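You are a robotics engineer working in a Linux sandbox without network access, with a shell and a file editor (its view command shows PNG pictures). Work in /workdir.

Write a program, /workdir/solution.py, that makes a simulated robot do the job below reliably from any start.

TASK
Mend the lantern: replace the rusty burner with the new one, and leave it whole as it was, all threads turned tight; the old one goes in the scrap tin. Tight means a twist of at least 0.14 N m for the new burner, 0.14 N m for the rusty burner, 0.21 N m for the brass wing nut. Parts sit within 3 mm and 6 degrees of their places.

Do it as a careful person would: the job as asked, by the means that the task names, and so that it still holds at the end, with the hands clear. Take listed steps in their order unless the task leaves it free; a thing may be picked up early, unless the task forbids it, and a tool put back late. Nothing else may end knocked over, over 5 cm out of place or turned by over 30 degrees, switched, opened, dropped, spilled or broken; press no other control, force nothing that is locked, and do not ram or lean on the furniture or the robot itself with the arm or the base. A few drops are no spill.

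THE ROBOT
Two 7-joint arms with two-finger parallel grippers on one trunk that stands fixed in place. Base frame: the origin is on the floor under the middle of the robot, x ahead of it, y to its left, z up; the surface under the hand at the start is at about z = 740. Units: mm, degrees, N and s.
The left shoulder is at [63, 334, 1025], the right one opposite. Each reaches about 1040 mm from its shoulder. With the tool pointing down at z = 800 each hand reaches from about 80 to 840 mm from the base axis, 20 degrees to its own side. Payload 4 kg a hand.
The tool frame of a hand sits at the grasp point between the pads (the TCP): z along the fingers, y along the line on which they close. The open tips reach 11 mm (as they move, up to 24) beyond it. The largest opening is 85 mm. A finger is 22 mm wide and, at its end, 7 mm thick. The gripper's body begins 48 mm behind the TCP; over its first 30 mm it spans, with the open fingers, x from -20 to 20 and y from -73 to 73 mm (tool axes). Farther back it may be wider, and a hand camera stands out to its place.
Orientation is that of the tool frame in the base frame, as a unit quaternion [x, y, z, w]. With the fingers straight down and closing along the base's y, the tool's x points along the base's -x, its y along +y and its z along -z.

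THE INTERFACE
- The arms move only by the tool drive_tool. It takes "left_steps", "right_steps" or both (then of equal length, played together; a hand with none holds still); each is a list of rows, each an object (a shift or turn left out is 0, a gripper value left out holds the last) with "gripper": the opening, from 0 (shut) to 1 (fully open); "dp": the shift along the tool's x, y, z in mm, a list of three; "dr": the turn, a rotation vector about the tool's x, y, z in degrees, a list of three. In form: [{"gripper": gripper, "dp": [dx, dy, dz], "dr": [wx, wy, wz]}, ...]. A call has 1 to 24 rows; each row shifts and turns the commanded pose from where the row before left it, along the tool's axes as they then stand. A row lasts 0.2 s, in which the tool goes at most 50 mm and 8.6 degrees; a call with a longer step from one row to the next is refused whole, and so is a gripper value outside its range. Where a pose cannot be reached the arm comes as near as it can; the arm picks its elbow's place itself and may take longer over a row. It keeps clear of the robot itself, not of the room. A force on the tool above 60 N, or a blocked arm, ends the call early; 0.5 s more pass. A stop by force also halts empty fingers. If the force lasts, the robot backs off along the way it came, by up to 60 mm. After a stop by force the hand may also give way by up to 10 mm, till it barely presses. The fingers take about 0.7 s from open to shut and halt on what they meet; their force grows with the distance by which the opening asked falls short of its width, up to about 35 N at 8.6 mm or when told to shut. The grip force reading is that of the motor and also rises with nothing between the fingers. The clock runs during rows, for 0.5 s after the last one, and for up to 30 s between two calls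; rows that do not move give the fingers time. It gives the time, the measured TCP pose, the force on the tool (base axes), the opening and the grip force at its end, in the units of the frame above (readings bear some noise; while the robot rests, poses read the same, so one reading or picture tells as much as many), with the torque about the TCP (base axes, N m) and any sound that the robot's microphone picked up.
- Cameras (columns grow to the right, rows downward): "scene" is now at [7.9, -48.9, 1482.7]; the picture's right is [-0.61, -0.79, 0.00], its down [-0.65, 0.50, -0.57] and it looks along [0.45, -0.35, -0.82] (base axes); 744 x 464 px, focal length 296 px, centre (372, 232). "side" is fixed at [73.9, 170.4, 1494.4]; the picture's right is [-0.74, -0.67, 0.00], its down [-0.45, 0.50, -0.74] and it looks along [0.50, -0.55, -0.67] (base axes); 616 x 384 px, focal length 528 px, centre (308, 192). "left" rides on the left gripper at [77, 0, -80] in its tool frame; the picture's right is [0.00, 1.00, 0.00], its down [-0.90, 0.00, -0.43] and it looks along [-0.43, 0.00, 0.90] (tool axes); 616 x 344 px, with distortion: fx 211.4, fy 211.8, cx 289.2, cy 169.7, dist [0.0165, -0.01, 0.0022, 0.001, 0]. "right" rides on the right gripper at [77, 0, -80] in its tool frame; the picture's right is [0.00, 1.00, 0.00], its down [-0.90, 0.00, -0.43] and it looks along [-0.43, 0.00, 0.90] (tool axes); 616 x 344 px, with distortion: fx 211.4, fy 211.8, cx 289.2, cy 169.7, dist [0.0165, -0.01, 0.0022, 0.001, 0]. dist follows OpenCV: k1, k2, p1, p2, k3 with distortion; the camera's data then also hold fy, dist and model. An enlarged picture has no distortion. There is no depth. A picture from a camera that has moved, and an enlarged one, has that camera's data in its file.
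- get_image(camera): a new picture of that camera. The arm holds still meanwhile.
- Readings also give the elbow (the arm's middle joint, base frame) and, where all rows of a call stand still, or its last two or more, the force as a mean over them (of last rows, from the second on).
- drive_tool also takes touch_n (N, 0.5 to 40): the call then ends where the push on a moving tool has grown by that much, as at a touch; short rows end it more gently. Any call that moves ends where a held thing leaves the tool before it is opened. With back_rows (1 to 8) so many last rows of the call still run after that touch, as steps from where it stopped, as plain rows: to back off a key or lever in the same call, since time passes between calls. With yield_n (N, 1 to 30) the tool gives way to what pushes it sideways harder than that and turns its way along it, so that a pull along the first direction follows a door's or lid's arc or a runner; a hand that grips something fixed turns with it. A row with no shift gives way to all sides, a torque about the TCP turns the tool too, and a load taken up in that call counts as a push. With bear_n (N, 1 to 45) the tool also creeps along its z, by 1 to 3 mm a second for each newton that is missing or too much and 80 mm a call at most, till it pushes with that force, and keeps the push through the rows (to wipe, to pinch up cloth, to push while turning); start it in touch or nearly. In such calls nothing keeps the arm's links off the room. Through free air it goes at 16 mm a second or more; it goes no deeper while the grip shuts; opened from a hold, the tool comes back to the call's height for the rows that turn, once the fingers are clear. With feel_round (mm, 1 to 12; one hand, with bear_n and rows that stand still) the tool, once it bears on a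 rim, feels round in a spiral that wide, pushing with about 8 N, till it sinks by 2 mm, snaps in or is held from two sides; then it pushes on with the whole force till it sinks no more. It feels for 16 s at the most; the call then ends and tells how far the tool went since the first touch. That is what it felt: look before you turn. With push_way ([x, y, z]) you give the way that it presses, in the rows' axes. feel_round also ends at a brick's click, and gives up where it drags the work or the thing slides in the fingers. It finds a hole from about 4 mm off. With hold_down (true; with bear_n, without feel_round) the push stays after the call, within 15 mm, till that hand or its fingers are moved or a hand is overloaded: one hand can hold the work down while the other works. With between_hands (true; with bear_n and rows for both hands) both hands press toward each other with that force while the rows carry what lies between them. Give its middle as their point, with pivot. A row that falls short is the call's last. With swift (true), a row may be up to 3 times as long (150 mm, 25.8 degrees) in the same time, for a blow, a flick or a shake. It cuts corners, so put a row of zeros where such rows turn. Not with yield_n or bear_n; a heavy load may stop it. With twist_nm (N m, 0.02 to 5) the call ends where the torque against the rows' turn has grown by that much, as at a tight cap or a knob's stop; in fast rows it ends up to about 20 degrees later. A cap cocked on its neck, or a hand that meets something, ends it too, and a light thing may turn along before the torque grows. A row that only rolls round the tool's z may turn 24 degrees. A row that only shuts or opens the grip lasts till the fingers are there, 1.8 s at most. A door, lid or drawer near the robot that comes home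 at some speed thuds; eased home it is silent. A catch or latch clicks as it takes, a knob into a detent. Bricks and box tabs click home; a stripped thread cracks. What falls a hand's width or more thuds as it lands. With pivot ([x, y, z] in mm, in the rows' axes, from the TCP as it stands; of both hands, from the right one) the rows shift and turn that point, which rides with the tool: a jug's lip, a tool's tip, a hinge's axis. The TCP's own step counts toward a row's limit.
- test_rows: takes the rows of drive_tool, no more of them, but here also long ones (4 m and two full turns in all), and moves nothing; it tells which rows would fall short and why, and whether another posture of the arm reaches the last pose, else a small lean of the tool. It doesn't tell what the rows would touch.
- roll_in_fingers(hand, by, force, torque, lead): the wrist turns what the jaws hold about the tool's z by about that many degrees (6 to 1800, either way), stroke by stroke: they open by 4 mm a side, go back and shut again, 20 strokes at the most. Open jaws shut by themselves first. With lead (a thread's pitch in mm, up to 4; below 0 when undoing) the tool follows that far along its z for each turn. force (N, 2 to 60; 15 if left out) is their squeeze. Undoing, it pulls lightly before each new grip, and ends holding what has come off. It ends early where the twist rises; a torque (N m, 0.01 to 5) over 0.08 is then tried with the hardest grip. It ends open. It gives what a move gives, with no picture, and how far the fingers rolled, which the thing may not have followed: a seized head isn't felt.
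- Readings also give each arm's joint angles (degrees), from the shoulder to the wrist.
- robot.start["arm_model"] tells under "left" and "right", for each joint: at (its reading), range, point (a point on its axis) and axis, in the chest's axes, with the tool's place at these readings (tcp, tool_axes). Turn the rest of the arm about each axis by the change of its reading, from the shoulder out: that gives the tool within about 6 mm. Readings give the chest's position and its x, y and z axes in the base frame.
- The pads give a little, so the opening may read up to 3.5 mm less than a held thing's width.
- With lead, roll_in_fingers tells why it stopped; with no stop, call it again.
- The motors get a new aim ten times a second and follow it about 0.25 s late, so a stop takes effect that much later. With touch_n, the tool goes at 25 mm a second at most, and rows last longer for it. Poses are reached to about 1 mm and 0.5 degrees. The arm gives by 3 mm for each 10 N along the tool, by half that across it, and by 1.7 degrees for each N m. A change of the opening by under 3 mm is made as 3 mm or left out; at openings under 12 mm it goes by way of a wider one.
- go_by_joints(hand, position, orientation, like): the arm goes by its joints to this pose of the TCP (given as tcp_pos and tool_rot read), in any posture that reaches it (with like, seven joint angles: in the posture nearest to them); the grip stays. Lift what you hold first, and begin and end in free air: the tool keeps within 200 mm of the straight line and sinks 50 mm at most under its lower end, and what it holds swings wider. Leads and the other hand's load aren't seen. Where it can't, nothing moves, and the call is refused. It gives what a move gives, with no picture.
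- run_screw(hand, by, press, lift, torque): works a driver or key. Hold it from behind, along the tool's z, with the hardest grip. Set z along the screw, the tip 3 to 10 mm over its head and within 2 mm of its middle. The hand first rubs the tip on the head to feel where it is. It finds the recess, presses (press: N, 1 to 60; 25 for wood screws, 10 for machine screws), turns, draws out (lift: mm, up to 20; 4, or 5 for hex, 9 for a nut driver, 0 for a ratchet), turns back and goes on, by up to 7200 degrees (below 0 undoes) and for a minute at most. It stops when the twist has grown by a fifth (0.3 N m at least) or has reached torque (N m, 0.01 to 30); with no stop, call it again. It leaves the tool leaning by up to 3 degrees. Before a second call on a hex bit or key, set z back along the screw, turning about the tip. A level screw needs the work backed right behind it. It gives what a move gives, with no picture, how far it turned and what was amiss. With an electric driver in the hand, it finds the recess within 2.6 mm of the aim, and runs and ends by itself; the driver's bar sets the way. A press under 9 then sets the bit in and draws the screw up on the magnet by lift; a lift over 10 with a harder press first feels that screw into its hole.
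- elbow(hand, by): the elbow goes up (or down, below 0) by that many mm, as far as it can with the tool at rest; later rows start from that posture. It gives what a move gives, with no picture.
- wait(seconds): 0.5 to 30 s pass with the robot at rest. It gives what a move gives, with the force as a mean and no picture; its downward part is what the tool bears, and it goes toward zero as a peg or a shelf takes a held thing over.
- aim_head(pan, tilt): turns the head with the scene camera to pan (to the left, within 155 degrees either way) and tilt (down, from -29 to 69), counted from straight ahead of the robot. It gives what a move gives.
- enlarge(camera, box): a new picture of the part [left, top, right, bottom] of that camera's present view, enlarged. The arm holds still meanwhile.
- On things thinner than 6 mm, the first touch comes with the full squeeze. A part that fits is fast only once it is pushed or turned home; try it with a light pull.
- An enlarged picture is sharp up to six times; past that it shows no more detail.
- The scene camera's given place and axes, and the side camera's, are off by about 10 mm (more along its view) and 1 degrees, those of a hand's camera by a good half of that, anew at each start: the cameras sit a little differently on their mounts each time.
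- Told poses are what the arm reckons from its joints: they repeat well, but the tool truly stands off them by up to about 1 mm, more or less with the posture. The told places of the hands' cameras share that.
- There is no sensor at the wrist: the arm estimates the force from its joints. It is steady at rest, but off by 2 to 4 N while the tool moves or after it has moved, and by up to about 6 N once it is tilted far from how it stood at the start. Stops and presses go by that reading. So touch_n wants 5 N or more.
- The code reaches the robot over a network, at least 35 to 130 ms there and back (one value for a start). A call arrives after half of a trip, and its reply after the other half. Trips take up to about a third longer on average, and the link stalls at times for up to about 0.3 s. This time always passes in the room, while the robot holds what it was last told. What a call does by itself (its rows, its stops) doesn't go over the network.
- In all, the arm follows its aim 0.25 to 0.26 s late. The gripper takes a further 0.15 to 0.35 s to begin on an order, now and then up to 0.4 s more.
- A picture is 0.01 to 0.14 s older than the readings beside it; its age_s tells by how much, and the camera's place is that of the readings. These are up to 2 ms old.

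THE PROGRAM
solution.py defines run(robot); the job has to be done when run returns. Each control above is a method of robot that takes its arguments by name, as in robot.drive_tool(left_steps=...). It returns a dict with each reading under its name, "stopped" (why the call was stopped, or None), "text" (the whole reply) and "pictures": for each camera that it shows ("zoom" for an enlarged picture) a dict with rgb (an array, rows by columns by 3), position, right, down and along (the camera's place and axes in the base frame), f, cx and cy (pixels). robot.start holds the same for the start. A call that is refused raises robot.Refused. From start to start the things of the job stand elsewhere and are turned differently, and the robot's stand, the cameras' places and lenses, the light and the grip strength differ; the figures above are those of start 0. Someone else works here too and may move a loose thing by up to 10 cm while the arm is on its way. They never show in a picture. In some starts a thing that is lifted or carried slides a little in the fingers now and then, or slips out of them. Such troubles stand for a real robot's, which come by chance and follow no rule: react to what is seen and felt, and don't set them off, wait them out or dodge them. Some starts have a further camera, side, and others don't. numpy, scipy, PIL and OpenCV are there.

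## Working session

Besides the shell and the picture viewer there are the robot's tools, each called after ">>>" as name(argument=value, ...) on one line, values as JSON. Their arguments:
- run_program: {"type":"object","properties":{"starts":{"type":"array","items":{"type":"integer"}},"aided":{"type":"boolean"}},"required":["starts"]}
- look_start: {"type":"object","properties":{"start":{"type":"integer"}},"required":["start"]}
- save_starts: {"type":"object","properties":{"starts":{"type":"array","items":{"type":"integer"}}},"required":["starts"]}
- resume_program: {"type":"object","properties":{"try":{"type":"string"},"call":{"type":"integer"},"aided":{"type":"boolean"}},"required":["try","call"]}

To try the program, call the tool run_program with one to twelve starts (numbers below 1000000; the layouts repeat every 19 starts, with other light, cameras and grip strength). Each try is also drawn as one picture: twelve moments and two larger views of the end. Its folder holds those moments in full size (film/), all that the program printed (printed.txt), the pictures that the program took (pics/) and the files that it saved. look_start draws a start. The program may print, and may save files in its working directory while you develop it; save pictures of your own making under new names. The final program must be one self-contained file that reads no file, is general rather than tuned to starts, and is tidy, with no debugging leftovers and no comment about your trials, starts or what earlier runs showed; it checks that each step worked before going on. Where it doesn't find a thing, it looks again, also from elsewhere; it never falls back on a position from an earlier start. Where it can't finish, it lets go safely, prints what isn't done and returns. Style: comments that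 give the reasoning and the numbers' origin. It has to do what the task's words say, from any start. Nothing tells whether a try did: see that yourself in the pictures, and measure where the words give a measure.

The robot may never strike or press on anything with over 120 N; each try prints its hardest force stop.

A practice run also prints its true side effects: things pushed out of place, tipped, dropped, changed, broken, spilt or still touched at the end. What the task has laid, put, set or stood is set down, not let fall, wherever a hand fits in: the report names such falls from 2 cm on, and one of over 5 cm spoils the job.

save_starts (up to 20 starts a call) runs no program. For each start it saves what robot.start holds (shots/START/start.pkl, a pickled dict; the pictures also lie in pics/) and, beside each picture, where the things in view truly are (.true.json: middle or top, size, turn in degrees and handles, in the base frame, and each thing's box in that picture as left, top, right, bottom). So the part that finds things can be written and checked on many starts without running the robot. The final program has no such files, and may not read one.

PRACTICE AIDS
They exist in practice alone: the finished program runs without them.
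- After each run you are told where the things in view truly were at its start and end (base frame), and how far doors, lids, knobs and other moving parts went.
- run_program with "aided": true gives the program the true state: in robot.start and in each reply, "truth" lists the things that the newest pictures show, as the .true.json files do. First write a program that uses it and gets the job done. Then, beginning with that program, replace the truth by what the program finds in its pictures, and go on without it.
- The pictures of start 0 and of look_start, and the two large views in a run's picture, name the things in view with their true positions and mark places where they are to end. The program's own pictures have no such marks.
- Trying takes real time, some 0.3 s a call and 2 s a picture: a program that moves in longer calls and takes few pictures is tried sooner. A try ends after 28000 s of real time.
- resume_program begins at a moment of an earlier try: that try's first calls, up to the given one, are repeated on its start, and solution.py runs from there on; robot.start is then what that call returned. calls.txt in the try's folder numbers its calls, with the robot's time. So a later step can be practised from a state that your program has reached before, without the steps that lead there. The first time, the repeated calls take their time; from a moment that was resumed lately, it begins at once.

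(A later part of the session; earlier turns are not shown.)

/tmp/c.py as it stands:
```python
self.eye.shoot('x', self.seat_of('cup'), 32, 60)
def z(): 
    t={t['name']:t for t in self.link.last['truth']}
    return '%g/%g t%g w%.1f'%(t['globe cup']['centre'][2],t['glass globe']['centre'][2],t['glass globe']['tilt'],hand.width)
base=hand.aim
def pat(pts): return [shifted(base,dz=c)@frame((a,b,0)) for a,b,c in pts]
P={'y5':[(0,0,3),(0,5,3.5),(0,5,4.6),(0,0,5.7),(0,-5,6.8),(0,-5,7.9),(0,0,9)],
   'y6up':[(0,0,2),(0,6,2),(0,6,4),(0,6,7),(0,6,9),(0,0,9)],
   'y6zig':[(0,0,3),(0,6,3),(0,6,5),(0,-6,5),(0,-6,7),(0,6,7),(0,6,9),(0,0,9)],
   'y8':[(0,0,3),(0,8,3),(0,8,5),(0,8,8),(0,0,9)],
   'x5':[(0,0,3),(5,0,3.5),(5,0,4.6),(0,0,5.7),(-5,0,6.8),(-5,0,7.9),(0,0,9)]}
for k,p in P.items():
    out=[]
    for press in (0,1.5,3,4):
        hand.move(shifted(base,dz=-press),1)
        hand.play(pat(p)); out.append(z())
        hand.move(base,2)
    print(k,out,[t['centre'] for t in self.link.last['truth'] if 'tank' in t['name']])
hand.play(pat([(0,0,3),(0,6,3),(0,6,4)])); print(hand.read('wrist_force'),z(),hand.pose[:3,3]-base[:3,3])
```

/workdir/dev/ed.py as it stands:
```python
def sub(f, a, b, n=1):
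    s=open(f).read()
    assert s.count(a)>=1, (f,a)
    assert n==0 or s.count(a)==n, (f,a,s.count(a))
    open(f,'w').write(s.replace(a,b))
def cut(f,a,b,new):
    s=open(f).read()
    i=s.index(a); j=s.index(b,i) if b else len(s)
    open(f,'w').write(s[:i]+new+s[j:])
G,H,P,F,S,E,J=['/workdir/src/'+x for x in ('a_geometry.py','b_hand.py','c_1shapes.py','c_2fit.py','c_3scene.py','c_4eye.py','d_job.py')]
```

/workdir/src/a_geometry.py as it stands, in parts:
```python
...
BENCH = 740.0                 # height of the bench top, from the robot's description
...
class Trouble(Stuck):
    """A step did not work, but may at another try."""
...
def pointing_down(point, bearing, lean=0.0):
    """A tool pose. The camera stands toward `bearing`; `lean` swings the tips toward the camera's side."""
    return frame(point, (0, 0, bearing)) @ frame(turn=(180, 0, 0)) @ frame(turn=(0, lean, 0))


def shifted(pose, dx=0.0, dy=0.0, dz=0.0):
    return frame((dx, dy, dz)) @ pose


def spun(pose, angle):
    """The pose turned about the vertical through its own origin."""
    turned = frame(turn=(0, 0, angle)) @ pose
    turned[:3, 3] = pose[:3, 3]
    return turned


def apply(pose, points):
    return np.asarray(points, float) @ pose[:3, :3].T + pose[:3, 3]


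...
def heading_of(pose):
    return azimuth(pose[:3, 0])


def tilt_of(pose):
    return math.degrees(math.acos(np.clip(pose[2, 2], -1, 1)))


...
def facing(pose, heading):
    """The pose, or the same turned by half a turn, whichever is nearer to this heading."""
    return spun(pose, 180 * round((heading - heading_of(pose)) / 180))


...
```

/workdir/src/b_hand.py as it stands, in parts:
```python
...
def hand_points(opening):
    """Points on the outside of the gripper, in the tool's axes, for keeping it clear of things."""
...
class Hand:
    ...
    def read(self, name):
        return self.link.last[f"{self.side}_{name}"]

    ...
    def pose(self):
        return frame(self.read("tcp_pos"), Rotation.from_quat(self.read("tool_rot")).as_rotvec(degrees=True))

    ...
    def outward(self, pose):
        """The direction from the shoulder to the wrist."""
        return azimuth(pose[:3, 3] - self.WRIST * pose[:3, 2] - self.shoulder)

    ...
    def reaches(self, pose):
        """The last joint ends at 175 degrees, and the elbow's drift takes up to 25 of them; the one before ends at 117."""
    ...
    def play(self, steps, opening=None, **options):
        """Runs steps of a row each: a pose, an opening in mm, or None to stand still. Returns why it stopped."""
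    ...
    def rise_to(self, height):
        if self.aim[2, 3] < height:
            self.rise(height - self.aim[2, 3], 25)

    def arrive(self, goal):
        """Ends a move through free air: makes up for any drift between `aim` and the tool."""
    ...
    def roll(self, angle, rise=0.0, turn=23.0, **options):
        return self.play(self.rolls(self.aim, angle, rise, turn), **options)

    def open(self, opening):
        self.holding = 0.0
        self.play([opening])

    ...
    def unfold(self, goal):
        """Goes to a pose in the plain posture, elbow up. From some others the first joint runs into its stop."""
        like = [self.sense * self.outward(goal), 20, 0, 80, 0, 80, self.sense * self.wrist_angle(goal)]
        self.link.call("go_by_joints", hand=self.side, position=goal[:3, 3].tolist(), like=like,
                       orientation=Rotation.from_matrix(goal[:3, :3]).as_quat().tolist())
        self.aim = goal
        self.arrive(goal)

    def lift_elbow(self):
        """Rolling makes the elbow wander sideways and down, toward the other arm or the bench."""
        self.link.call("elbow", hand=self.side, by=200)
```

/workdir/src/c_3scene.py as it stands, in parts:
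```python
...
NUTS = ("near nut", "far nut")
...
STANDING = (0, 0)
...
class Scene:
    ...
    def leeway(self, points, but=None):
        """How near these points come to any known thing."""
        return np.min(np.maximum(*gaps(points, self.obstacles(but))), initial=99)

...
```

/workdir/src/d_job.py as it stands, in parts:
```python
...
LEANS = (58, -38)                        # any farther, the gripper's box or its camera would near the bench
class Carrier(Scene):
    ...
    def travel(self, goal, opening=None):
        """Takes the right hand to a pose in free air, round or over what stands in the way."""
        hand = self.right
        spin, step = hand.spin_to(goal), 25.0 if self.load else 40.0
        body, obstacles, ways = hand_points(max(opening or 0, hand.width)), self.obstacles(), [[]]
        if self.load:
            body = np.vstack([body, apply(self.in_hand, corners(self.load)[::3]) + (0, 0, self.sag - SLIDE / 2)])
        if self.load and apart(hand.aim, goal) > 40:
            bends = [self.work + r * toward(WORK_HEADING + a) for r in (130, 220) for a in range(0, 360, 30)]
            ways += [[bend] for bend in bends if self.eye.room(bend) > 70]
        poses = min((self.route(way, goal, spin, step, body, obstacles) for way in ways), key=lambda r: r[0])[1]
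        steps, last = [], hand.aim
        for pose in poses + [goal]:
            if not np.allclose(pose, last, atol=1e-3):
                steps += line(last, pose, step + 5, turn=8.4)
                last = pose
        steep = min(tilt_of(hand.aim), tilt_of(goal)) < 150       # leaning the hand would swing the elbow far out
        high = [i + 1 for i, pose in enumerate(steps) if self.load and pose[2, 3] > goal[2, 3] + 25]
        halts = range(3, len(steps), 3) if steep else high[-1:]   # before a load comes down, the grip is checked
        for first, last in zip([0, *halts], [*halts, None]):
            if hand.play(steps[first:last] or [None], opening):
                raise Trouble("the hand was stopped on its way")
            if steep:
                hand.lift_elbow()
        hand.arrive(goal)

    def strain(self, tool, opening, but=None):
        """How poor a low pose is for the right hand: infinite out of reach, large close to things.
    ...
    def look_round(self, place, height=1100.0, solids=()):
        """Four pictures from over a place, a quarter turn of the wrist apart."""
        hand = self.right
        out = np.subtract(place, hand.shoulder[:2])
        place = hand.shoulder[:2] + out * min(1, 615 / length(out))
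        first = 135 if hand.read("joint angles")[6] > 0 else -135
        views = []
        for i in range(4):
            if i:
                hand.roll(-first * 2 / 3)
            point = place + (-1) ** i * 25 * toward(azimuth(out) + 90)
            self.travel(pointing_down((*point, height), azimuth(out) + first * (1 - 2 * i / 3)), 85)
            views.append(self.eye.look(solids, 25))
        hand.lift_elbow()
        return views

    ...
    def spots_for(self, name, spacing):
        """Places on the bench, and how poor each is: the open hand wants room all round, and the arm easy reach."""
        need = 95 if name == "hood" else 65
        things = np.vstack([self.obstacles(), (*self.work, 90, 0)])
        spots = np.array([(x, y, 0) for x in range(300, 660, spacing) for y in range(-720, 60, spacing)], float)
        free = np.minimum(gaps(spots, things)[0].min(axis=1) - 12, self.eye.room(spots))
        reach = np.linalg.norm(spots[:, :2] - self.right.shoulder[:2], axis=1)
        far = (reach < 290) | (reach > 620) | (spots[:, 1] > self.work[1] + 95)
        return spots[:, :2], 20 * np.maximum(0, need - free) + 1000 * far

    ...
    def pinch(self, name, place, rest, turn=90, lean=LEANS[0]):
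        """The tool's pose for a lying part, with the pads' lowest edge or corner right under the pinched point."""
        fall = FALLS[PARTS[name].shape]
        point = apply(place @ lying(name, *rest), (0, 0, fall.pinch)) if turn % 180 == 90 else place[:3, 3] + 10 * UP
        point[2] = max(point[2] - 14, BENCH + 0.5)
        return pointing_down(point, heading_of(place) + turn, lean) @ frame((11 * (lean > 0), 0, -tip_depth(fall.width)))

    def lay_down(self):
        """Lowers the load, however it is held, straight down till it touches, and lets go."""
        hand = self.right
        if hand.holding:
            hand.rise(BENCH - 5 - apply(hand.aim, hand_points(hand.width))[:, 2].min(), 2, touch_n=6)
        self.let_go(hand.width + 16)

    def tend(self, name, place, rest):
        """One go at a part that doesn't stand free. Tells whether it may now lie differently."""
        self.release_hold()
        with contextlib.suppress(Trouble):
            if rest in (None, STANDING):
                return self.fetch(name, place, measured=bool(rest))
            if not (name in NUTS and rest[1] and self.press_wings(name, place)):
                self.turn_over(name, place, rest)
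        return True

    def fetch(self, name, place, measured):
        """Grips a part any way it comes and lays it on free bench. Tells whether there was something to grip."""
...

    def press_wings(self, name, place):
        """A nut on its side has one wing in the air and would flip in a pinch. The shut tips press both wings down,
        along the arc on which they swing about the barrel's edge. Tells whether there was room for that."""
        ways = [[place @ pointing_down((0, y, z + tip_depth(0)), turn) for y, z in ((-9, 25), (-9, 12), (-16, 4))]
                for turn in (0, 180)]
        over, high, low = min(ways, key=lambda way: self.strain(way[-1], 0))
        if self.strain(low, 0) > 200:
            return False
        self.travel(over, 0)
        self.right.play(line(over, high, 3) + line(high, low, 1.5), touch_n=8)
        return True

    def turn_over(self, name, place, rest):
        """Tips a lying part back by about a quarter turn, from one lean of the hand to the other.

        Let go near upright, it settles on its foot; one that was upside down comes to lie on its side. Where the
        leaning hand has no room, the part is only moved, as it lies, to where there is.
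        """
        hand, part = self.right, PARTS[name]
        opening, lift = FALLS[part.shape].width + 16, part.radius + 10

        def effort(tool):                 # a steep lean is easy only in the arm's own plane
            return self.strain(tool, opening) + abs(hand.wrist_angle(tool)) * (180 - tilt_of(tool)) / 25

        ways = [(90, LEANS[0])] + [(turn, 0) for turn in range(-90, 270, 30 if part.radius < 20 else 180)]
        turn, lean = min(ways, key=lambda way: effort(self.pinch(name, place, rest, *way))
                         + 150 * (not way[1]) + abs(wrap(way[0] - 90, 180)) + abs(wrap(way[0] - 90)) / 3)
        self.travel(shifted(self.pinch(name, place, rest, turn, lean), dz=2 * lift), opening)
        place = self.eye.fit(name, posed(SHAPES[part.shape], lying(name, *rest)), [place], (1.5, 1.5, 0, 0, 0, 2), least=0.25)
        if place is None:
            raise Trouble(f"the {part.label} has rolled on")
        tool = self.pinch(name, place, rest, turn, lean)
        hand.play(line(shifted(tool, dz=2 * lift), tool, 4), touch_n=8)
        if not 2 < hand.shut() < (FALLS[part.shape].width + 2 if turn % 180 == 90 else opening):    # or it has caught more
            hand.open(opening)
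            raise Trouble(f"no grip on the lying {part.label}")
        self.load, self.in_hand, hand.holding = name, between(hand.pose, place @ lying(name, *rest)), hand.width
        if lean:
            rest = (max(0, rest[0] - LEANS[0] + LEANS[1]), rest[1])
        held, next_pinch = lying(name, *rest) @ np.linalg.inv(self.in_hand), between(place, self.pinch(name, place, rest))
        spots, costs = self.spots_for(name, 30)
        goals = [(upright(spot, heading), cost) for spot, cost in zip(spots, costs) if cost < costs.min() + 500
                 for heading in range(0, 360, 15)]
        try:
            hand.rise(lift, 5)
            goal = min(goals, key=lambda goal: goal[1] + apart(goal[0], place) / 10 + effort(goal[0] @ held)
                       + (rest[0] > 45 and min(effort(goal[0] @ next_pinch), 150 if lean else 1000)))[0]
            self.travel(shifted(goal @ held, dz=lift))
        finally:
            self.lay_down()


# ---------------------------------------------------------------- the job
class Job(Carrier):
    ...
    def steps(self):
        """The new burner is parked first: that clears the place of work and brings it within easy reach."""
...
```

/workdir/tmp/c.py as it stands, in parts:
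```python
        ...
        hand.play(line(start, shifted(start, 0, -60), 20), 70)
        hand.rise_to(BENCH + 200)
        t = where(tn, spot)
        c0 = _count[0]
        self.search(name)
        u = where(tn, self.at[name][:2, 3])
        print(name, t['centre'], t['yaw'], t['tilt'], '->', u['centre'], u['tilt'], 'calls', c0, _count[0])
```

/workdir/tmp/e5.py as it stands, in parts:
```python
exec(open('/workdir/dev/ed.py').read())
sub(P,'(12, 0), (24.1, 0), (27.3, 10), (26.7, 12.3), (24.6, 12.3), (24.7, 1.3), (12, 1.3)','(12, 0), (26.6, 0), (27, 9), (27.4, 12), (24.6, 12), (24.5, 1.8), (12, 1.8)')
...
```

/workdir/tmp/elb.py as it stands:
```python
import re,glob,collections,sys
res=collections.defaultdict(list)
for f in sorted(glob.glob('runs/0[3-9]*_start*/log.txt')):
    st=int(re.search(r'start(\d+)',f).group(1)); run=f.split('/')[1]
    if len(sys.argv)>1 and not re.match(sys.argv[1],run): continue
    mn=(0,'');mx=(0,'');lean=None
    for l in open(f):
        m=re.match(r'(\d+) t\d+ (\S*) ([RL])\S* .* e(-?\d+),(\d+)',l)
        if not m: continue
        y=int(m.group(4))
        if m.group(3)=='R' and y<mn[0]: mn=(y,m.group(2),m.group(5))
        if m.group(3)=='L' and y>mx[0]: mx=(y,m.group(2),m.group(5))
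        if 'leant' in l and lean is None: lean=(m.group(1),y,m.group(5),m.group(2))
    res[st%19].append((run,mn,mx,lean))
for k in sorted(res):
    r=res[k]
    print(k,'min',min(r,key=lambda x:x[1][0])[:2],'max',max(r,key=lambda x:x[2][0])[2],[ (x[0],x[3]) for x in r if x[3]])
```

```bash
cd /workdir && rm -rf src_old6 && cp -r src src_old6 && python - <<'E'
exec(open('dev/ed.py').read())
cut(J,"        steep = min(tilt_of(hand.aim), tilt_of(goal)) < 150","        hand.arrive(goal)\n\n    def strain",
'''        swings = min(tilt_of(hand.aim), tilt_of(goal)) < 150 or (spin > 40 and not self.load)   # the elbow, outward
        high = [i + 1 for i, pose in enumerate(steps) if self.load and pose[2, 3] > goal[2, 3] + 25]
        halts = range(3, len(steps), 3) if swings else high[-1:]  # before a load comes down, the grip is checked
        for first, last in zip([0, *halts], [*halts, None]):
            if hand.play(steps[first:last] or [None], opening):
                raise Trouble("the hand was stopped on its way")
            if swings:
                hand.lift_elbow()
''')
sub(J,'''            if i:
                hand.roll(-first * 2 / 3)
''','')
sub(J,'''        hand.rise_to(BENCH + 200)
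        self.travel(pointing_down(hand.aim[:3, 3], heading_of(hand.aim)), 85)
''','''        hand.rise_to(BENCH + 200)
        if abs(hand.read("joint angles")[4]) > 100:   # a lean can flip the wrist, which puts its stops in the way
            hand.rise_to(BENCH + 300)
            hand.unfold(pointing_down(hand.aim[:3, 3], hand.outward(hand.aim)))
        self.travel(pointing_down(hand.aim[:3, 3], heading_of(hand.aim)), 85)
''')
sub(J,'''        reach = np.linalg.norm(spots[:, :2] - self.right.shoulder[:2], axis=1)
        far = (reach < 290) | (reach > 620) | (spots[:, 1] > self.work[1] + 95)
''','''        ahead, aside = (spots[:, :2] - self.right.shoulder[:2]).T
        reach = np.hypot(ahead, aside)
        far = (reach < 290) | (reach > 620) | (-aside > 0.6 * ahead) | (spots[:, 1] > self.work[1] + 95)
''')
sub(J,'''            if rest in (None, STANDING):
                return self.fetch(name, place, measured=bool(rest))
            if not (name in NUTS and rest[1] and self.press_wings(name, place)):
                self.turn_over(name, place, rest)
        return True
''','''            if rest not in (None, STANDING) and (self.press_wings(name, place, rest) or self.turn_over(name, place, rest)):
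                return True
            return self.fetch(name, place, measured=bool(rest))
        return True
''')
sub(J,"def press_wings(self, name, place):","def press_wings(self, name, place, rest):")
sub(J,"Tells whether there was room for that.\"\"\"\n        ways = [[place","Tells whether that was done.\"\"\"\n        ways = [[place")
sub(J,"        if self.strain(low, 0) > 200:","        if name not in NUTS or not rest[1] or self.strain(low, 0) > 200:")
sub(J,'''        leaning hand has no room, the part is only moved, as it lies, to where there is.
''','''        leaning hand has no room, the part is only moved, as it lies, to where there is. Tells whether either was done.
''')
sub(J,'''        ways = [(90, LEANS[0])] + [''','''        if rest[0] == 180:                # upside down it is alike from the other side, or from all sides
            across = hand.outward(place) - 90
            place = spun(place, across - heading_of(place)) if part.round else facing(place, across)
        ways = [(90, LEANS[0])] + [''')
sub(J,'''        self.travel(shifted(self.pinch(name, place, rest, turn, lean), dz=2 * lift), opening)
''','''        tool = self.pinch(name, place, rest, turn, lean)
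        if not hand.reaches(tool) or self.leeway(apply(tool, hand_points(opening))) < 4:
            return False
        self.travel(shifted(tool, dz=2 * lift), opening)
''')
sub(J,'''            self.travel(shifted(goal @ held, dz=lift))
        finally:
            self.lay_down()
''','''            self.travel(shifted(goal @ held, dz=lift))
        finally:
            self.lay_down()
        return True
''')
E
python tmp/park.py | cut -c1-230 | sed -n '1p;5p;12p;14p'; cat tmp/c.py; python dev/mk.py real
```

```text
0 [ 540. -140.] new 460,-290 c0 s0 o6 b-15|near 370,-60 c0 s8 o42 b-60|far  370,-160 c0 s0 o30 b-15|hood 400,-500 c0 s0 o-26 b-15|glob 380,-370 c0 s0 o-6 b-15|cup 370,-260 c0 s2 o14 b-30   pick -15/0 -30/2 -15/0 -15/0 -60/8 -15/0
4 [ 540. -110.] new 420,-240 c0 s0 o15 b-15|near 370,-30 c0 s8 o45 b-60|far  370,-130 c0 s0 o34 b-15|hood 410,-470 c0 s0 o-21 b-15|glob 380,-340 c0 s0 o-1 b-15|cup 330,-220 c36 s0 o23 b-15   pick -15/0 -15/0 -15/0 -15/0 -60/8 -15/
11 [ 530. -130.] new 450,-280 c0 s0 o8 b-15|near 360,-50 c0 s8 o44 b-60|far  360,-150 c0 s0 o32 b-15|hood 400,-490 c0 s0 o-25 b-15|glob 370,-360 c0 s0 o-5 b-15|cup 360,-250 c0 s2 o16 b-30   pick -15/0 -30/2 -15/0 -15/0 -60/8 -15/0
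13 [ 520. -110.] new 440,-260 c0 s0 o11 b-15|near 350,-30 c0 s8 o47 b-60|far  350,-130 c0 s0 o35 b-15|hood 390,-470 c0 s0 o-23 b-15|glob 360,-340 c0 s0 o-1 b-15|cup 350,-230 c0 s2 o20 b-30   pick -15/0 -30/2 -15/0 -15/0 -60/8 -15/
import os
rng = np.random.default_rng(int.from_bytes(os.urandom(4), 'little'))
def where(tn, near):
    self.eye.look()
    c = [t for t in _truth[0] if tn in t['name'] and 'centre' in t]
    c.sort(key=lambda t: length(np.subtract(t['centre'][:2], near)))
    return c[0] if c else dict(centre=None, yaw=None, tilt=None)
spot = np.array([440., -300.])
for name, tn, n in (('far nut', 'wing nut', 9), ('hood', 'hood', 2)):
    for i in range(n):
        self.pick_up(name)
        hand.rise_to(BENCH + 80)
        self.load = None
        hand.holding = 0
        h = rng.uniform(50, 150)
        start = pointing_down((*(spot + (0, 30)), BENCH + PARTS[name].grip + h), -15 if name != 'hood' else -105, rng.uniform(25, 29) * rng.choice([-1, 1]) + 25 * (name == 'hood'))
        self.travel(start)
        hand.play(line(start, shifted(start, 0, -60), 20), 70)
        hand.rise_to(BENCH + 200)
        t = where(tn, spot)
        c0 = _count[0]
        self.search(name)
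        u = where(tn, self.at[name][:2, 3])
        print(name, t['centre'], t['yaw'], t['tilt'], '->', u['centre'], u['tilt'], 'calls', c0, _count[0])
```

>>> run_program(starts=[73,74,75,76,77,78,79,80,86,87,89,91], aided=true)

```text
start 73: the program ran to its end; ended at 1037 s after 498 calls; force stops 0; side effects: none; picture: runs/055_start73/film.png
truly, at the start (base frame, mm): lantern tank middle [644.0, -142.0, 820.0], turned -117.0 degrees; globe cup middle [644.0, -142.0, 805.0], turned -117.0 degrees; glass globe middle [644.0, -142.0, 842.0], turned -117.0 degrees; lantern hood middle [644.0, -142.0, 913.0], turned -117.0 degrees; new burner middle [457.0, -117.0, 759.0], turned -104.0 degrees; brass wing nut middle [671.0, -89.0, 896.0], turned -117.0 degrees; brass wing nut middle [616.0, -195.0, 896.0], turned -117.0 degrees; rusty burner middle [644.0, -142.0, 802.0], turned -117.0 degrees; scrap tin top [575.0, -400.0, 744.0], turned -90.0 degrees; scrap tin middle [575.0, -400.0, 757.0], turned -90.0 degrees; fork bracket middle [585.0, 342.0, 802.0], turned -90.0 degrees
truly, at the end (base frame, mm): lantern tank middle [644.0, -143.0, 820.0], turned -117.0 degrees; globe cup middle [645.0, -143.0, 805.0], turned -117.0 degrees; glass globe middle [644.0, -143.0, 842.0], turned -117.0 degrees; lantern hood middle [644.0, -142.0, 913.0], turned -117.0 degrees; new burner middle [644.0, -143.0, 802.0], turned -153.0 degrees; brass wing nut middle [671.0, -89.0, 896.0], turned -13.0 degrees; brass wing nut middle [617.0, -196.0, 896.0], turned -12.0 degrees; rusty burner middle [575.0, -399.0, 763.0], turned -27.0 degrees; scrap tin top [575.0, -400.0, 744.0], turned -90.0 degrees; fork bracket middle [510.0, 342.0, 802.0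], turned -90.0 degrees; fork bracket middle [585.0, 342.0, 802.0], turned -90.0 degrees; scrap tin middle [575.0, -400.0, 757.0], turned -90.0 degrees; lantern leaflet middle [862.0, -431.0, 873.0], turned -89.0 degrees
The lantern is whole again with the new burner in it, and the rusty one is in the scrap tin.

start 74: the program ran to its end; ended at 1021 s after 497 calls; force stops 0; side effects: none; picture: runs/055_start74/film.png
truly, at the start (base frame, mm): lantern tank middle [671.0, -79.0, 820.0], turned -93.0 degrees; globe cup middle [671.0, -79.0, 805.0], turned -93.0 degrees; glass globe middle [671.0, -79.0, 842.0], turned -93.0 degrees; lantern hood middle [671.0, -79.0, 913.0], turned -93.0 degrees; new burner middle [427.0, -110.0, 759.0], turned -85.0 degrees; brass wing nut middle [673.0, -19.0, 896.0], turned -93.0 degrees; brass wing nut middle [668.0, -139.0, 896.0], turned -93.0 degrees; rusty burner middle [671.0, -79.0, 802.0], turned -93.0 degrees; scrap tin top [575.0, -400.0, 744.0], turned -90.0 degrees; fork bracket middle [510.0, 342.0, 802.0], turned -90.0 degrees; fork bracket middle [585.0, 342.0, 802.0], turned -90.0 degrees
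truly, at the end (base frame, mm): lantern tank middle [670.0, -78.0, 820.0], turned -92.0 degrees; globe cup middle [670.0, -78.0, 805.0], turned -92.0 degrees; glass globe middle [670.0, -78.0, 842.0], turned -92.0 degrees; lantern hood middle [670.0, -79.0, 913.0], turned -92.0 degrees; new burner middle [670.0, -78.0, 802.0], turned 69.0 degrees; brass wing nut middle [672.0, -18.0, 896.0], turned 31.0 degrees; brass wing nut middle [668.0, -138.0, 896.0], turned 3.0 degrees; rusty burner middle [575.0, -400.0, 763.0], turned 152.0 degrees; scrap tin top [575.0, -400.0, 744.0], turned -90.0 degrees; fork bracket middle [510.0, 342.0, 802.0], turned -90.0 degrees; fork bracket middle [585.0, 342.0, 802.0], turned -90.0 degrees; scrap tin middle [575.0, -400.0, 757.0], turned -90.0 degrees
The lantern is whole again with the new burner in it, and the rusty one is in the scrap tin.

start 75: the program ran to its end; ended at 1068 s after 514 calls; force stops 0; side effects: none; picture: runs/055_start75/film.png
truly, at the start (base frame, mm): lantern tank middle [651.0, -242.0, 820.0], turned -102.0 degrees; globe cup middle [651.0, -242.0, 805.0], turned -102.0 degrees; glass globe middle [651.0, -242.0, 842.0], turned -102.0 degrees; lantern hood middle [651.0, -242.0, 913.0], turned -102.0 degrees; new burner middle [652.0, -47.0, 759.0], turned 108.0 degrees; brass wing nut middle [663.0, -184.0, 896.0], turned -102.0 degrees; brass wing nut middle [638.0, -301.0, 896.0], turned -102.0 degrees; rusty burner middle [651.0, -242.0, 802.0], turned -102.0 degrees; scrap tin top [625.0, -450.0, 744.0], turned -90.0 degrees; scrap tin middle [625.0, -450.0, 757.0], turned -90.0 degrees
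truly, at the end (base frame, mm): lantern tank middle [649.0, -242.0, 820.0], turned -102.0 degrees; globe cup middle [649.0, -242.0, 805.0], turned -102.0 degrees; glass globe middle [650.0, -242.0, 842.0], turned -102.0 degrees; lantern hood middle [649.0, -241.0, 913.0], turned -102.0 degrees; new burner middle [649.0, -242.0, 802.0], turned -106.0 degrees; brass wing nut middle [662.0, -183.0, 896.0], turned -9.0 degrees; brass wing nut middle [637.0, -301.0, 896.0], turned 12.0 degrees; rusty burner middle [625.0, -449.0, 763.0], turned 153.0 degrees; scrap tin top [625.0, -450.0, 744.0], turned -90.0 degrees; fork bracket middle [560.0, 292.0, 802.0], turned -90.0 degrees; scrap tin middle [625.0, -450.0, 757.0], turned -90.0 degrees; lantern leaflet middle [927.0, -402.0, 873.0], turned -88.0 degrees; fork bracket middle [635.0, 293.0, 802.0], turned -90.0 degrees
The lantern is whole again with the new burner in it, and the rusty one is in the scrap tin.

start 76: the program ran to its end; ended at 1039 s after 511 calls; force stops 0; side effects: none; picture: runs/055_start76/film.png
truly, at the start (base frame, mm): lantern tank middle [519.0, -271.0, 820.0], turned -95.0 degrees; globe cup middle [519.0, -271.0, 805.0], turned -95.0 degrees; glass globe middle [519.0, -271.0, 842.0], turned -95.0 degrees; lantern hood middle [519.0, -271.0, 913.0], turned -95.0 degrees; new burner middle [530.0, -48.0, 759.0], turned -162.0 degrees; brass wing nut middle [524.0, -211.0, 896.0], turned -95.0 degrees; brass wing nut middle [514.0, -331.0, 896.0], turned -95.0 degrees; rusty burner middle [519.0, -271.0, 802.0], turned -95.0 degrees; scrap tin top [575.0, -450.0, 744.0], turned -90.0 degrees; scrap tin middle [575.0, -450.0, 757.0], turned -90.0 degrees
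truly, at the end (base frame, mm): lantern tank middle [518.0, -270.0, 820.0], turned -95.0 degrees; globe cup middle [519.0, -271.0, 805.0], turned -83.0 degrees; glass globe middle [519.0, -270.0, 842.0], turned -94.0 degrees; lantern hood middle [519.0, -271.0, 913.0], turned -95.0 degrees; new burner middle [518.0, -270.0, 802.0], turned -9.0 degrees; brass wing nut middle [523.0, -211.0, 896.0], turned 20.0 degrees; brass wing nut middle [514.0, -330.0, 896.0], turned 3.0 degrees; rusty burner middle [576.0, -450.0, 763.0], turned 153.0 degrees; scrap tin top [575.0, -450.0, 744.0], turned -90.0 degrees; fork bracket middle [510.0, 292.0, 802.0], turned -90.0 degrees; scrap tin middle [575.0, -450.0, 757.0], turned -90.0 degrees; fork bracket middle [585.0, 292.0, 802.0], turned -90.0 degrees
The lantern is whole again with the new burner in it, and the rusty one is in the scrap tin.

start 77: the program ran to its end; ended at 1048 s after 499 calls; force stops 0; side effects: none; picture: runs/055_start77/film.png
truly, at the start (base frame, mm): lantern tank middle [627.0, -209.0, 820.0], turned -107.0 degrees; globe cup middle [627.0, -209.0, 805.0], turned -107.0 degrees; glass globe middle [627.0, -209.0, 842.0], turned -107.0 degrees; lantern hood middle [627.0, -209.0, 913.0], turned -107.0 degrees; new burner middle [419.0, 105.0, 759.0], turned 17.0 degrees; brass wing nut middle [645.0, -151.0, 896.0], turned -107.0 degrees; brass wing nut middle [610.0, -266.0, 896.0], turned -107.0 degrees; rusty burner middle [627.0, -209.0, 802.0], turned -107.0 degrees; scrap tin top [575.0, -400.0, 744.0], turned -90.0 degrees
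truly, at the end (base frame, mm): lantern tank middle [627.0, -208.0, 820.0], turned -108.0 degrees; globe cup middle [627.0, -208.0, 805.0], turned -107.0 degrees; glass globe middle [627.0, -208.0, 842.0], turned -107.0 degrees; lantern hood middle [626.0, -207.0, 913.0], turned -108.0 degrees; new burner middle [627.0, -208.0, 802.0], turned -24.0 degrees; brass wing nut middle [645.0, -150.0, 896.0], turned -12.0 degrees; brass wing nut middle [609.0, -265.0, 896.0], turned -29.0 degrees; rusty burner middle [576.0, -399.0, 763.0], turned -28.0 degrees; scrap tin top [575.0, -400.0, 744.0], turned -90.0 degrees; scrap tin middle [575.0, -400.0, 757.0], turned -90.0 degrees; fork bracket middle [510.0, 342.0, 802.0], turned -90.0 degrees; lantern leaflet middle [873.0, -359.0, 873.0], turned -86.0 degrees; fork bracket middle [585.0, 342.0, 802.0], turned -90.0 degrees
The lantern is whole again with the new burner in it, and the rusty one is in the scrap tin.

start 78: the program ran to its end; ended at 1136 s after 572 calls; force stops 0; side effects: none; picture: runs/055_start78/film.png
truly, at the start (base frame, mm): lantern tank middle [585.0, -230.0, 820.0], turned -75.0 degrees; globe cup middle [585.0, -230.0, 805.0], turned -75.0 degrees; glass globe middle [585.0, -230.0, 842.0], turned -75.0 degrees; lantern hood middle [585.0, -230.0, 913.0], turned -75.0 degrees; new burner middle [554.0, 35.0, 759.0], turned 68.0 degrees; brass wing nut middle [570.0, -172.0, 896.0], turned -75.0 degrees; brass wing nut middle [601.0, -288.0, 896.0], turned -75.0 degrees; rusty burner middle [585.0, -230.0, 802.0], turned -75.0 degrees; scrap tin top [575.0, -450.0, 744.0], turned -90.0 degrees
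truly, at the end (base frame, mm): lantern tank middle [584.0, -229.0, 820.0], turned -75.0 degrees; globe cup middle [584.0, -230.0, 805.0], turned -66.0 degrees; glass globe middle [585.0, -229.0, 842.0], turned -74.0 degrees; lantern hood middle [585.0, -230.0, 913.0], turned -75.0 degrees; new burner middle [584.0, -229.0, 802.0], turned -132.0 degrees; brass wing nut middle [568.0, -171.0, 896.0], turned -155.0 degrees; brass wing nut middle [600.0, -287.0, 896.0], turned 42.0 degrees; rusty burner middle [576.0, -450.0, 763.0], turned 154.0 degrees; scrap tin top [575.0, -450.0, 744.0], turned -90.0 degrees; fork bracket middle [510.0, 292.0, 802.0], turned -90.0 degrees; scrap tin middle [575.0, -450.0, 757.0], turned -90.0 degrees; fork bracket middle [585.0, 292.0, 802.0], turned -90.0 degrees; lantern leaflet middle [817.0, -558.0, 873.0], turned -95.0 degrees
! 411 the part slipped out of the fingers
The lantern is whole again with the new burner in it, and the rusty one is in the scrap tin.

start 79: the program ran to its end; ended at 1059 s after 507 calls; force stops 0; side effects: none; picture: runs/055_start79/film.png
truly, at the start (base frame, mm): lantern tank middle [695.0, -171.0, 820.0], turned -50.0 degrees; globe cup middle [695.0, -171.0, 805.0], turned -50.0 degrees; glass globe middle [695.0, -171.0, 842.0], turned -50.0 degrees; lantern hood middle [695.0, -171.0, 913.0], turned -50.0 degrees; new burner middle [656.0, -18.0, 759.0], turned -176.0 degrees; brass wing nut middle [657.0, -125.0, 896.0], turned -50.0 degrees; brass wing nut middle [734.0, -217.0, 896.0], turned -50.0 degrees; rusty burner middle [695.0, -171.0, 802.0], turned -50.0 degrees; scrap tin top [625.0, -400.0, 744.0], turned -90.0 degrees; scrap tin middle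 [625.0, -400.0, 757.0], turned -90.0 degrees; fork bracket middle [560.0, 342.0, 802.0], turned -90.0 degrees; fork bracket middle [635.0, 343.0, 802.0], turned -90.0 degrees
truly, at the end (base frame, mm): lantern tank middle [696.0, -171.0, 820.0], turned -50.0 degrees; globe cup middle [697.0, -170.0, 805.0], turned -50.0 degrees; glass globe middle [697.0, -170.0, 842.0], turned -51.0 degrees; lantern hood middle [696.0, -171.0, 913.0], turned -50.0 degrees; new burner middle [696.0, -171.0, 802.0], turned 21.0 degrees; brass wing nut middle [657.0, -125.0, 896.0], turned 47.0 degrees; brass wing nut middle [734.0, -217.0, 896.0], turned 50.0 degrees; rusty burner middle [625.0, -400.0, 763.0], turned 153.0 degrees; scrap tin top [625.0, -400.0, 744.0], turned -90.0 degrees; fork bracket middle [560.0, 342.0, 802.0], turned -90.0 degrees; scrap tin middle [625.0, -400.0, 757.0], turned -90.0 degrees; fork bracket middle [635.0, 343.0, 802.0], turned -90.0 degrees; lantern leaflet middle [937.0, -422.0, 873.0], turned -91.0 degrees
The lantern is whole again with the new burner in it, and the rusty one is in the scrap tin.

start 80: the program ran to its end; ended at 1067 s after 539 calls; force stops 0; side effects: none; picture: runs/055_start80/film.png
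truly, at the start (base frame, mm): lantern tank middle [595.0, -103.0, 820.0], turned -135.0 degrees; globe cup middle [595.0, -103.0, 805.0], turned -135.0 degrees; glass globe middle [595.0, -103.0, 842.0], turned -135.0 degrees; lantern hood middle [595.0, -103.0, 913.0], turned -135.0 degrees; new burner middle [725.0, 55.0, 759.0], turned -63.0 degrees; brass wing nut middle [637.0, -60.0, 896.0], turned -135.0 degrees; brass wing nut middle [553.0, -146.0, 896.0], turned -135.0 degrees; rusty burner middle [595.0, -103.0, 802.0], turned -135.0 degrees; scrap tin top [564.0, -305.0, 744.0], turned 140.0 degrees; scrap tin middle [564.0, -305.0, 757.0], turned 140.0 degrees
truly, at the end (base frame, mm): lantern tank middle [595.0, -103.0, 820.0], turned -134.0 degrees; globe cup middle [595.0, -103.0, 805.0], turned -133.0 degrees; glass globe middle [594.0, -103.0, 842.0], turned -134.0 degrees; lantern hood middle [594.0, -102.0, 913.0], turned -134.0 degrees; new burner middle [595.0, -103.0, 802.0], turned 171.0 degrees; brass wing nut middle [637.0, -59.0, 896.0], turned -27.0 degrees; brass wing nut middle [553.0, -146.0, 896.0], turned -36.0 degrees; rusty burner middle [565.0, -304.0, 763.0], turned -26.0 degrees; scrap tin top [564.0, -305.0, 744.0], turned 140.0 degrees; fork bracket middle [510.0, 342.0, 802.0], turned -90.0 degrees; scrap tin middle [564.0, -305.0, 757.0], turned 140.0 degrees; fork bracket middle [585.0, 342.0, 802.0], turned -90.0 degrees
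! 51 the part slipped out of the fingers
! 307 the new burner is held askew
The lantern is whole again with the new burner in it, and the rusty one is in the scrap tin.

start 86: the program ran to its end; ended at 1088 s after 516 calls; force stops 0; side effects: none; picture: runs/055_start86/film.png
truly, at the start (base frame, mm): lantern tank middle [723.0, -153.0, 820.0], turned -12.0 degrees; globe cup middle [723.0, -153.0, 805.0], turned -12.0 degrees; glass globe middle [723.0, -153.0, 842.0], turned -12.0 degrees; lantern hood middle [723.0, -153.0, 913.0], turned -12.0 degrees; new burner middle [681.0, 55.0, 759.0], turned 151.0 degrees; brass wing nut middle [665.0, -141.0, 896.0], turned -12.0 degrees; brass wing nut middle [782.0, -165.0, 896.0], turned -12.0 degrees; rusty burner middle [723.0, -153.0, 802.0], turned -12.0 degrees; scrap tin top [675.0, -400.0, 744.0], turned -90.0 degrees; scrap tin middle [675.0, -400.0, 757.0], turned -90.0 degrees
truly, at the end (base frame, mm): lantern tank middle [724.0, -154.0, 820.0], turned -12.0 degrees; globe cup middle [724.0, -153.0, 805.0], turned -53.0 degrees; glass globe middle [724.0, -153.0, 842.0], turned -12.0 degrees; lantern hood middle [724.0, -153.0, 913.0], turned -12.0 degrees; new burner middle [724.0, -154.0, 802.0], turned 28.0 degrees; brass wing nut middle [665.0, -142.0, 896.0], turned 93.0 degrees; brass wing nut middle [782.0, -166.0, 896.0], turned 95.0 degrees; rusty burner middle [675.0, -399.0, 763.0], turned 153.0 degrees; scrap tin top [675.0, -400.0, 744.0], turned -90.0 degrees; scrap tin middle [675.0, -400.0, 757.0], turned -90.0 degrees; fork bracket middle [610.0, 342.0, 802.0], turned -90.0 degrees; fork bracket middle [685.0, 343.0, 802.0], turned -90.0 degrees
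! 51 the part has slid a long way in the fingers
The lantern is whole again with the new burner in it, and the rusty one is in the scrap tin.

start 87: the program ran to its end; ended at 1038 s after 503 calls; force stops 0; side effects: none; picture: runs/055_start87/film.png
truly, at the start (base frame, mm): lantern tank middle [478.0, -89.0, 820.0], turned -84.0 degrees; globe cup middle [478.0, -89.0, 805.0], turned -84.0 degrees; glass globe middle [478.0, -89.0, 842.0], turned -84.0 degrees; lantern hood middle [478.0, -89.0, 913.0], turned -84.0 degrees; new burner middle [511.0, 48.0, 759.0], turned -74.0 degrees; brass wing nut middle [472.0, -30.0, 896.0], turned -84.0 degrees; brass wing nut middle [485.0, -149.0, 896.0], turned -84.0 degrees; rusty burner middle [478.0, -89.0, 802.0], turned -84.0 degrees; scrap tin top [662.0, -250.0, 744.0], turned 30.0 degrees; fork bracket middle [510.0, 342.0, 802.0], turned -90.0 degrees; scrap tin middle [662.0, -250.0, 757.0], turned 30.0 degrees; fork bracket middle [585.0, 342.0, 802.0], turned -90.0 degrees
truly, at the end (base frame, mm): lantern tank middle [479.0, -88.0, 820.0], turned -83.0 degrees; globe cup middle [479.0, -88.0, 805.0], turned -83.0 degrees; glass globe middle [480.0, -87.0, 842.0], turned -83.0 degrees; lantern hood middle [479.0, -88.0, 913.0], turned -83.0 degrees; new burner middle [479.0, -88.0, 802.0], turned 150.0 degrees; brass wing nut middle [472.0, -28.0, 896.0], turned 25.0 degrees; brass wing nut middle [486.0, -147.0, 896.0], turned 24.0 degrees; rusty burner middle [662.0, -250.0, 763.0], turned 154.0 degrees; scrap tin top [662.0, -250.0, 744.0], turned 30.0 degrees; fork bracket middle [510.0, 342.0, 802.0], turned -90.0 degrees; fork bracket middle [585.0, 342.0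, 802.0], turned -90.0 degrees; scrap tin middle [662.0, -250.0, 757.0], turned 30.0 degrees
The lantern is whole again with the new burner in it, and the rusty one is in the scrap tin.

start 89: the program ran to its end; ended at 1031 s after 508 calls; force stops 0; side effects: none; picture: runs/055_start89/film.png
truly, at the start (base frame, mm): lantern tank middle [481.0, -70.0, 820.0], turned -165.0 degrees; globe cup middle [481.0, -70.0, 805.0], turned -165.0 degrees; glass globe middle [481.0, -70.0, 842.0], turned -165.0 degrees; lantern hood middle [481.0, -70.0, 913.0], turned -165.0 degrees; new burner middle [612.0, -110.0, 759.0], turned -58.0 degrees; brass wing nut middle [539.0, -55.0, 896.0], turned -165.0 degrees; brass wing nut middle [423.0, -85.0, 896.0], turned -165.0 degrees; rusty burner middle [481.0, -70.0, 802.0], turned -165.0 degrees; scrap tin top [604.0, -287.0, 744.0], turned -18.0 degrees; scrap tin middle [604.0, -287.0, 757.0], turned -18.0 degrees; fork bracket middle [510.0, 342.0, 802.0], turned -90.0 degrees; fork bracket middle [585.0, 342.0, 802.0], turned -90.0 degrees
truly, at the end (base frame, mm): lantern tank middle [482.0, -71.0, 820.0], turned -165.0 degrees; globe cup middle [482.0, -71.0, 805.0], turned -165.0 degrees; glass globe middle [482.0, -71.0, 842.0], turned -160.0 degrees; lantern hood middle [482.0, -70.0, 913.0], turned -165.0 degrees; new burner middle [482.0, -71.0, 802.0], turned -171.0 degrees; brass wing nut middle [540.0, -55.0, 896.0], turned -69.0 degrees; brass wing nut middle [424.0, -87.0, 896.0], turned -53.0 degrees; rusty burner middle [605.0, -287.0, 763.0], turned -28.0 degrees; scrap tin top [604.0, -287.0, 744.0], turned -18.0 degrees; fork bracket middle [510.0, 342.0, 802.0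], turned -90.0 degrees; fork bracket middle [585.0, 342.0, 802.0], turned -90.0 degrees; scrap tin middle [604.0, -287.0, 757.0], turned -18.0 degrees
The lantern is whole again with the new burner in it, and the rusty one is in the scrap tin.

start 91: the program ran to its end; ended at 1041 s after 521 calls; force stops 0; side effects: none; picture: runs/055_start91/film.png
truly, at the start (base frame, mm): lantern tank middle [546.0, -242.0, 820.0], turned -14.0 degrees; globe cup middle [546.0, -242.0, 805.0], turned -14.0 degrees; glass globe middle [546.0, -242.0, 842.0], turned -14.0 degrees; lantern hood middle [546.0, -242.0, 913.0], turned -14.0 degrees; new burner middle [585.0, -15.0, 759.0], turned 102.0 degrees; brass wing nut middle [488.0, -227.0, 896.0], turned -14.0 degrees; brass wing nut middle [604.0, -257.0, 896.0], turned -14.0 degrees; rusty burner middle [546.0, -242.0, 802.0], turned -14.0 degrees; scrap tin top [625.0, -500.0, 744.0], turned -90.0 degrees; fork bracket middle [560.0, 242.0, 802.0], turned -90.0 degrees; fork bracket middle [635.0, 243.0, 802.0], turned -90.0 degrees
truly, at the end (base frame, mm): lantern tank middle [546.0, -242.0, 820.0], turned -15.0 degrees; globe cup middle [546.0, -243.0, 805.0], turned -14.0 degrees; glass globe middle [546.0, -243.0, 842.0], turned -14.0 degrees; lantern hood middle [547.0, -243.0, 913.0], turned -15.0 degrees; new burner middle [546.0, -242.0, 802.0], turned -56.0 degrees; brass wing nut middle [488.0, -227.0, 896.0], turned 92.0 degrees; brass wing nut middle [604.0, -258.0, 896.0], turned 92.0 degrees; rusty burner middle [626.0, -500.0, 763.0], turned 154.0 degrees; scrap tin top [625.0, -500.0, 744.0], turned -90.0 degrees; fork bracket middle [560.0, 242.0, 802.0],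 turned -90.0 degrees; fork bracket middle [635.0, 243.0, 802.0], turned -90.0 degrees; scrap tin middle [625.0, -500.0, 757.0], turned -90.0 degrees; lantern leaflet middle [869.0, -502.0, 873.0], turned -89.0 degrees
The lantern is whole again with the new burner in it, and the rusty one is in the scrap tin.
```

```bash
cd /workdir && grep -h "|cup" runs/055_start86/log.txt | sed 's/ F\[[^]]*\] Tz[^ ]*//; s/|tank.*//; s/ J[^|]*/ /' | cut -c1-130 | awk '{k=$NF" "$(NF-1); if (k!=p) print; p=k}' | head -20; python tmp/elb.py 055 | cut -c1-120; for s in 78 80 86; do grep -B3 -A1 TROUBLE runs/055_start$s/log.txt | grep -v PIC | sed 's/|tank.*//' | cut -c1-200; done
```

```text
226 t482 take_off R9 [540.8 -142.9 856.6] b-46 w54.2 |cup 541 -143 839 y-15 t0 
227 t485 park/set_down/travel R9 [436.5 -236.5 804.2] b-35 w54.2 |cup 436 -236 787 y-4 t0 
228 t486 park/set_down/travel R4 [370.8 -260.5 779.2] b-30 w54.2 |cup 371 -260 762 y1 t0 
328 t674 pick_up/travel R9 [369.8 -260.1 780.9] b-30 w74.7 |cup 421 -285 747 y-7 t0 
329 t675 pick_up/travel/arrive R1 [370.8 -260.4 779.9] b-30 w74.7 |cup 456 -302 746 y-9 t0 
342 t694 refit/put_on/travel R11 [540.8 -142.2 862.1] b-47 w53.6 |cup 541 -142 844 y-56 t0 
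0 min ('055_start76', (-545, 'park/set_down/travel', '1245')) max (425, 'go_over/keep_hold/hold_down', '1350') []
1 min ('055_start77', (-491, 'park/set_down', '1366')) max (423, 'go_over/keep_hold/hold_down', '1351') []
2 min ('055_start78', (-487, 'park/set_down', '1371')) max (427, 'go_over/keep_hold/hold_down', '1348') []
3 min ('055_start79', (-490, 'park/set_down', '1367')) max (428, 'go_over/keep_hold/hold_down', '1348') []
4 min ('055_start80', (-431, 'park/set_down', '1379')) max (435, 'go_over/keep_hold/hold_down', '1358') []
10 min ('055_start86', (-478, 'park/set_down', '1369')) max (413, 'go_over/keep_hold/hold_down', '1356') []
11 min ('055_start87', (-475, 'park/set_down', '1373')) max (421, 'go_over/keep_hold/hold_down', '1358') []
13 min ('055_start89', (-481, 'park/set_down', '1377')) max (429, 'go_over/keep_hold/hold_down', '1365') []
15 min ('055_start91', (-490, 'park/set_down', '1368')) max (422, 'go_over/keep_hold/hold_down', '1350') []
16 min ('055_start73', (-505, 'park/set_down', '1363')) max (426, 'go_over/keep_hold/hold_down', '1349') []
17 min ('055_start74', (-463, 'park/set_down', '1373')) max (421, 'go_over/keep_hold/hold_down', '1352') []
18 min ('055_start75', (-431, 'pick_up/close_on', '1373')) max (424, 'go_over/keep_hold/hold_down', '1350') []
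409 t759 pick_up/close_on/shut R1 [370.4 -59.0 765.5] b-60 F[0 -0 0] Tz-0.11 w13.9 J10,-12,28,-90 e-136,1351 L32 |nut 371 -59 750 y-60 t0 
410 t760 pick_up R4 [370.0 -59.3 781.5] b-60 F[0 -0 -1] Tz-0.16 w13.9 J10,-11,31,-90 e-143,1361 L32 |nut 371 -60 766 y-60 t0 
411 t762 refit/put_on/travel R24 [398.3 -75.1 835.9] b-13 F[-1 -1 -0] Tz-0.07 w0.0 J-1,2,40,-51 e-205,1384 L32 |nut 390 -70 750 y8 t0 
   # TROUBLE refit/put_on/travel: ('the part slipped out of the fingers',)
412 t764 recover/let_go/open R1 [397.9 -74.7 835.9] b-13 F[-0 -1 -0] Tz-0.03 w22.8 J-1,2,40,-51 e-204,1384 L32 |nut 390 -70 750 y8 t0 
49 t77 pick_up/close_on/shut R1 [720.9 56.7 770.4] b-15 F[-1 -1 3] Tz0.14 w33.5 J20,-8,66,-48 e-76,1142 L0 |burner 726 56 759 y-63 t0 
50 t79 pick_up R4 [721.0 56.8 785.9] b-15 F[-1 0 -0] Tz-0.01 w33.5 J20,-8,67,-48 e-78,1149 L0 |burner 726 56 774 y-63 t0 
51 t83 park/set_down/travel R20 [427.8 -196.3 785.6] b-15 F[-1 -0 1] Tz0.00 w9.5 J20,0,6,-42 e-178,1377 L0 |burner 422 -158 759 y-106 t0 
   # TROUBLE park/set_down/travel: ('the part slipped out of the fingers',)
52 t84 recover/let_go/open R1 [427.9 -196.6 785.7] b-15 F[-1 -0 2] Tz0.06 w42.5 J20,0,6,-42 e-177,1377 L0 |burner 422 -158 759 y-106 t0 
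--
305 t585 pick_up/close_on R9 [428.1 -147.6 768.9] b-0 F[-2 -1 2] Tz0.20 w50.5 J-4,21,17,-49 e-224,1364 L32 |burner 431 -148 759 y-108 t0 
306 t587 pick_up/close_on/shut R1 [428.0 -147.9 769.6] b-0 F[-1 -1 1] Tz0.07 w33.5 J-4,21,17,-49 e-224,1364 L32 |burner 430 -148 759 y-107 t0 
307 t588 pick_up R4 [428.2 -147.6 785.4] b-0 F[-1 -2 -0] Tz-0.12 w33.5 J-5,20,20,-48 e-234,1374 L32 |burner 430 -147 775 y-107 t0 
   # TROUBLE refit/put_on: ('the new burner is held askew',)
308 t590 park/set_down/travel R4 [426.6 -239.1 786.2] b-15 F[-2 -0 -0] Tz-0.04 w33.5 J-1,17,16,-48 e-273,1383 L31 |burner 429 -240 776 y-123 t0 
49 t79 pick_up/close_on/shut R1 [678.4 56.7 769.7] b-15 F[1 -1 0] Tz-0.23 w33.5 J14,-7,69,-47 e-88,1160 L3 |burner 681 56 759 y151 t0 
50 t80 pick_up R4 [678.2 56.2 785.0] b-15 F[1 0 -1] Tz-0.35 w31.3 J14,-7,70,-47 e-90,1168 L3 |burner 687 57 763 y153 t19 
51 t85 park/set_down/travel R17 [456.3 -289.4 784.8] b-15 F[1 1 0] Tz-0.14 w21.7 J7,-3,17,-20 e-282,1378 L3 |burner 465 -291 761 y153 t7 
   # TROUBLE park/set_down/travel: ('the part has slid a long way in the fingers',)
52 t85 park/set_down/travel R1 [456.4 -289.8 812.9] b-15 F[1 -0 -2] Tz-0.28 w21.7 J8,-2,22,-20 e-285,1393 L3 |burner 465 -292 789 y153 t7 
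```

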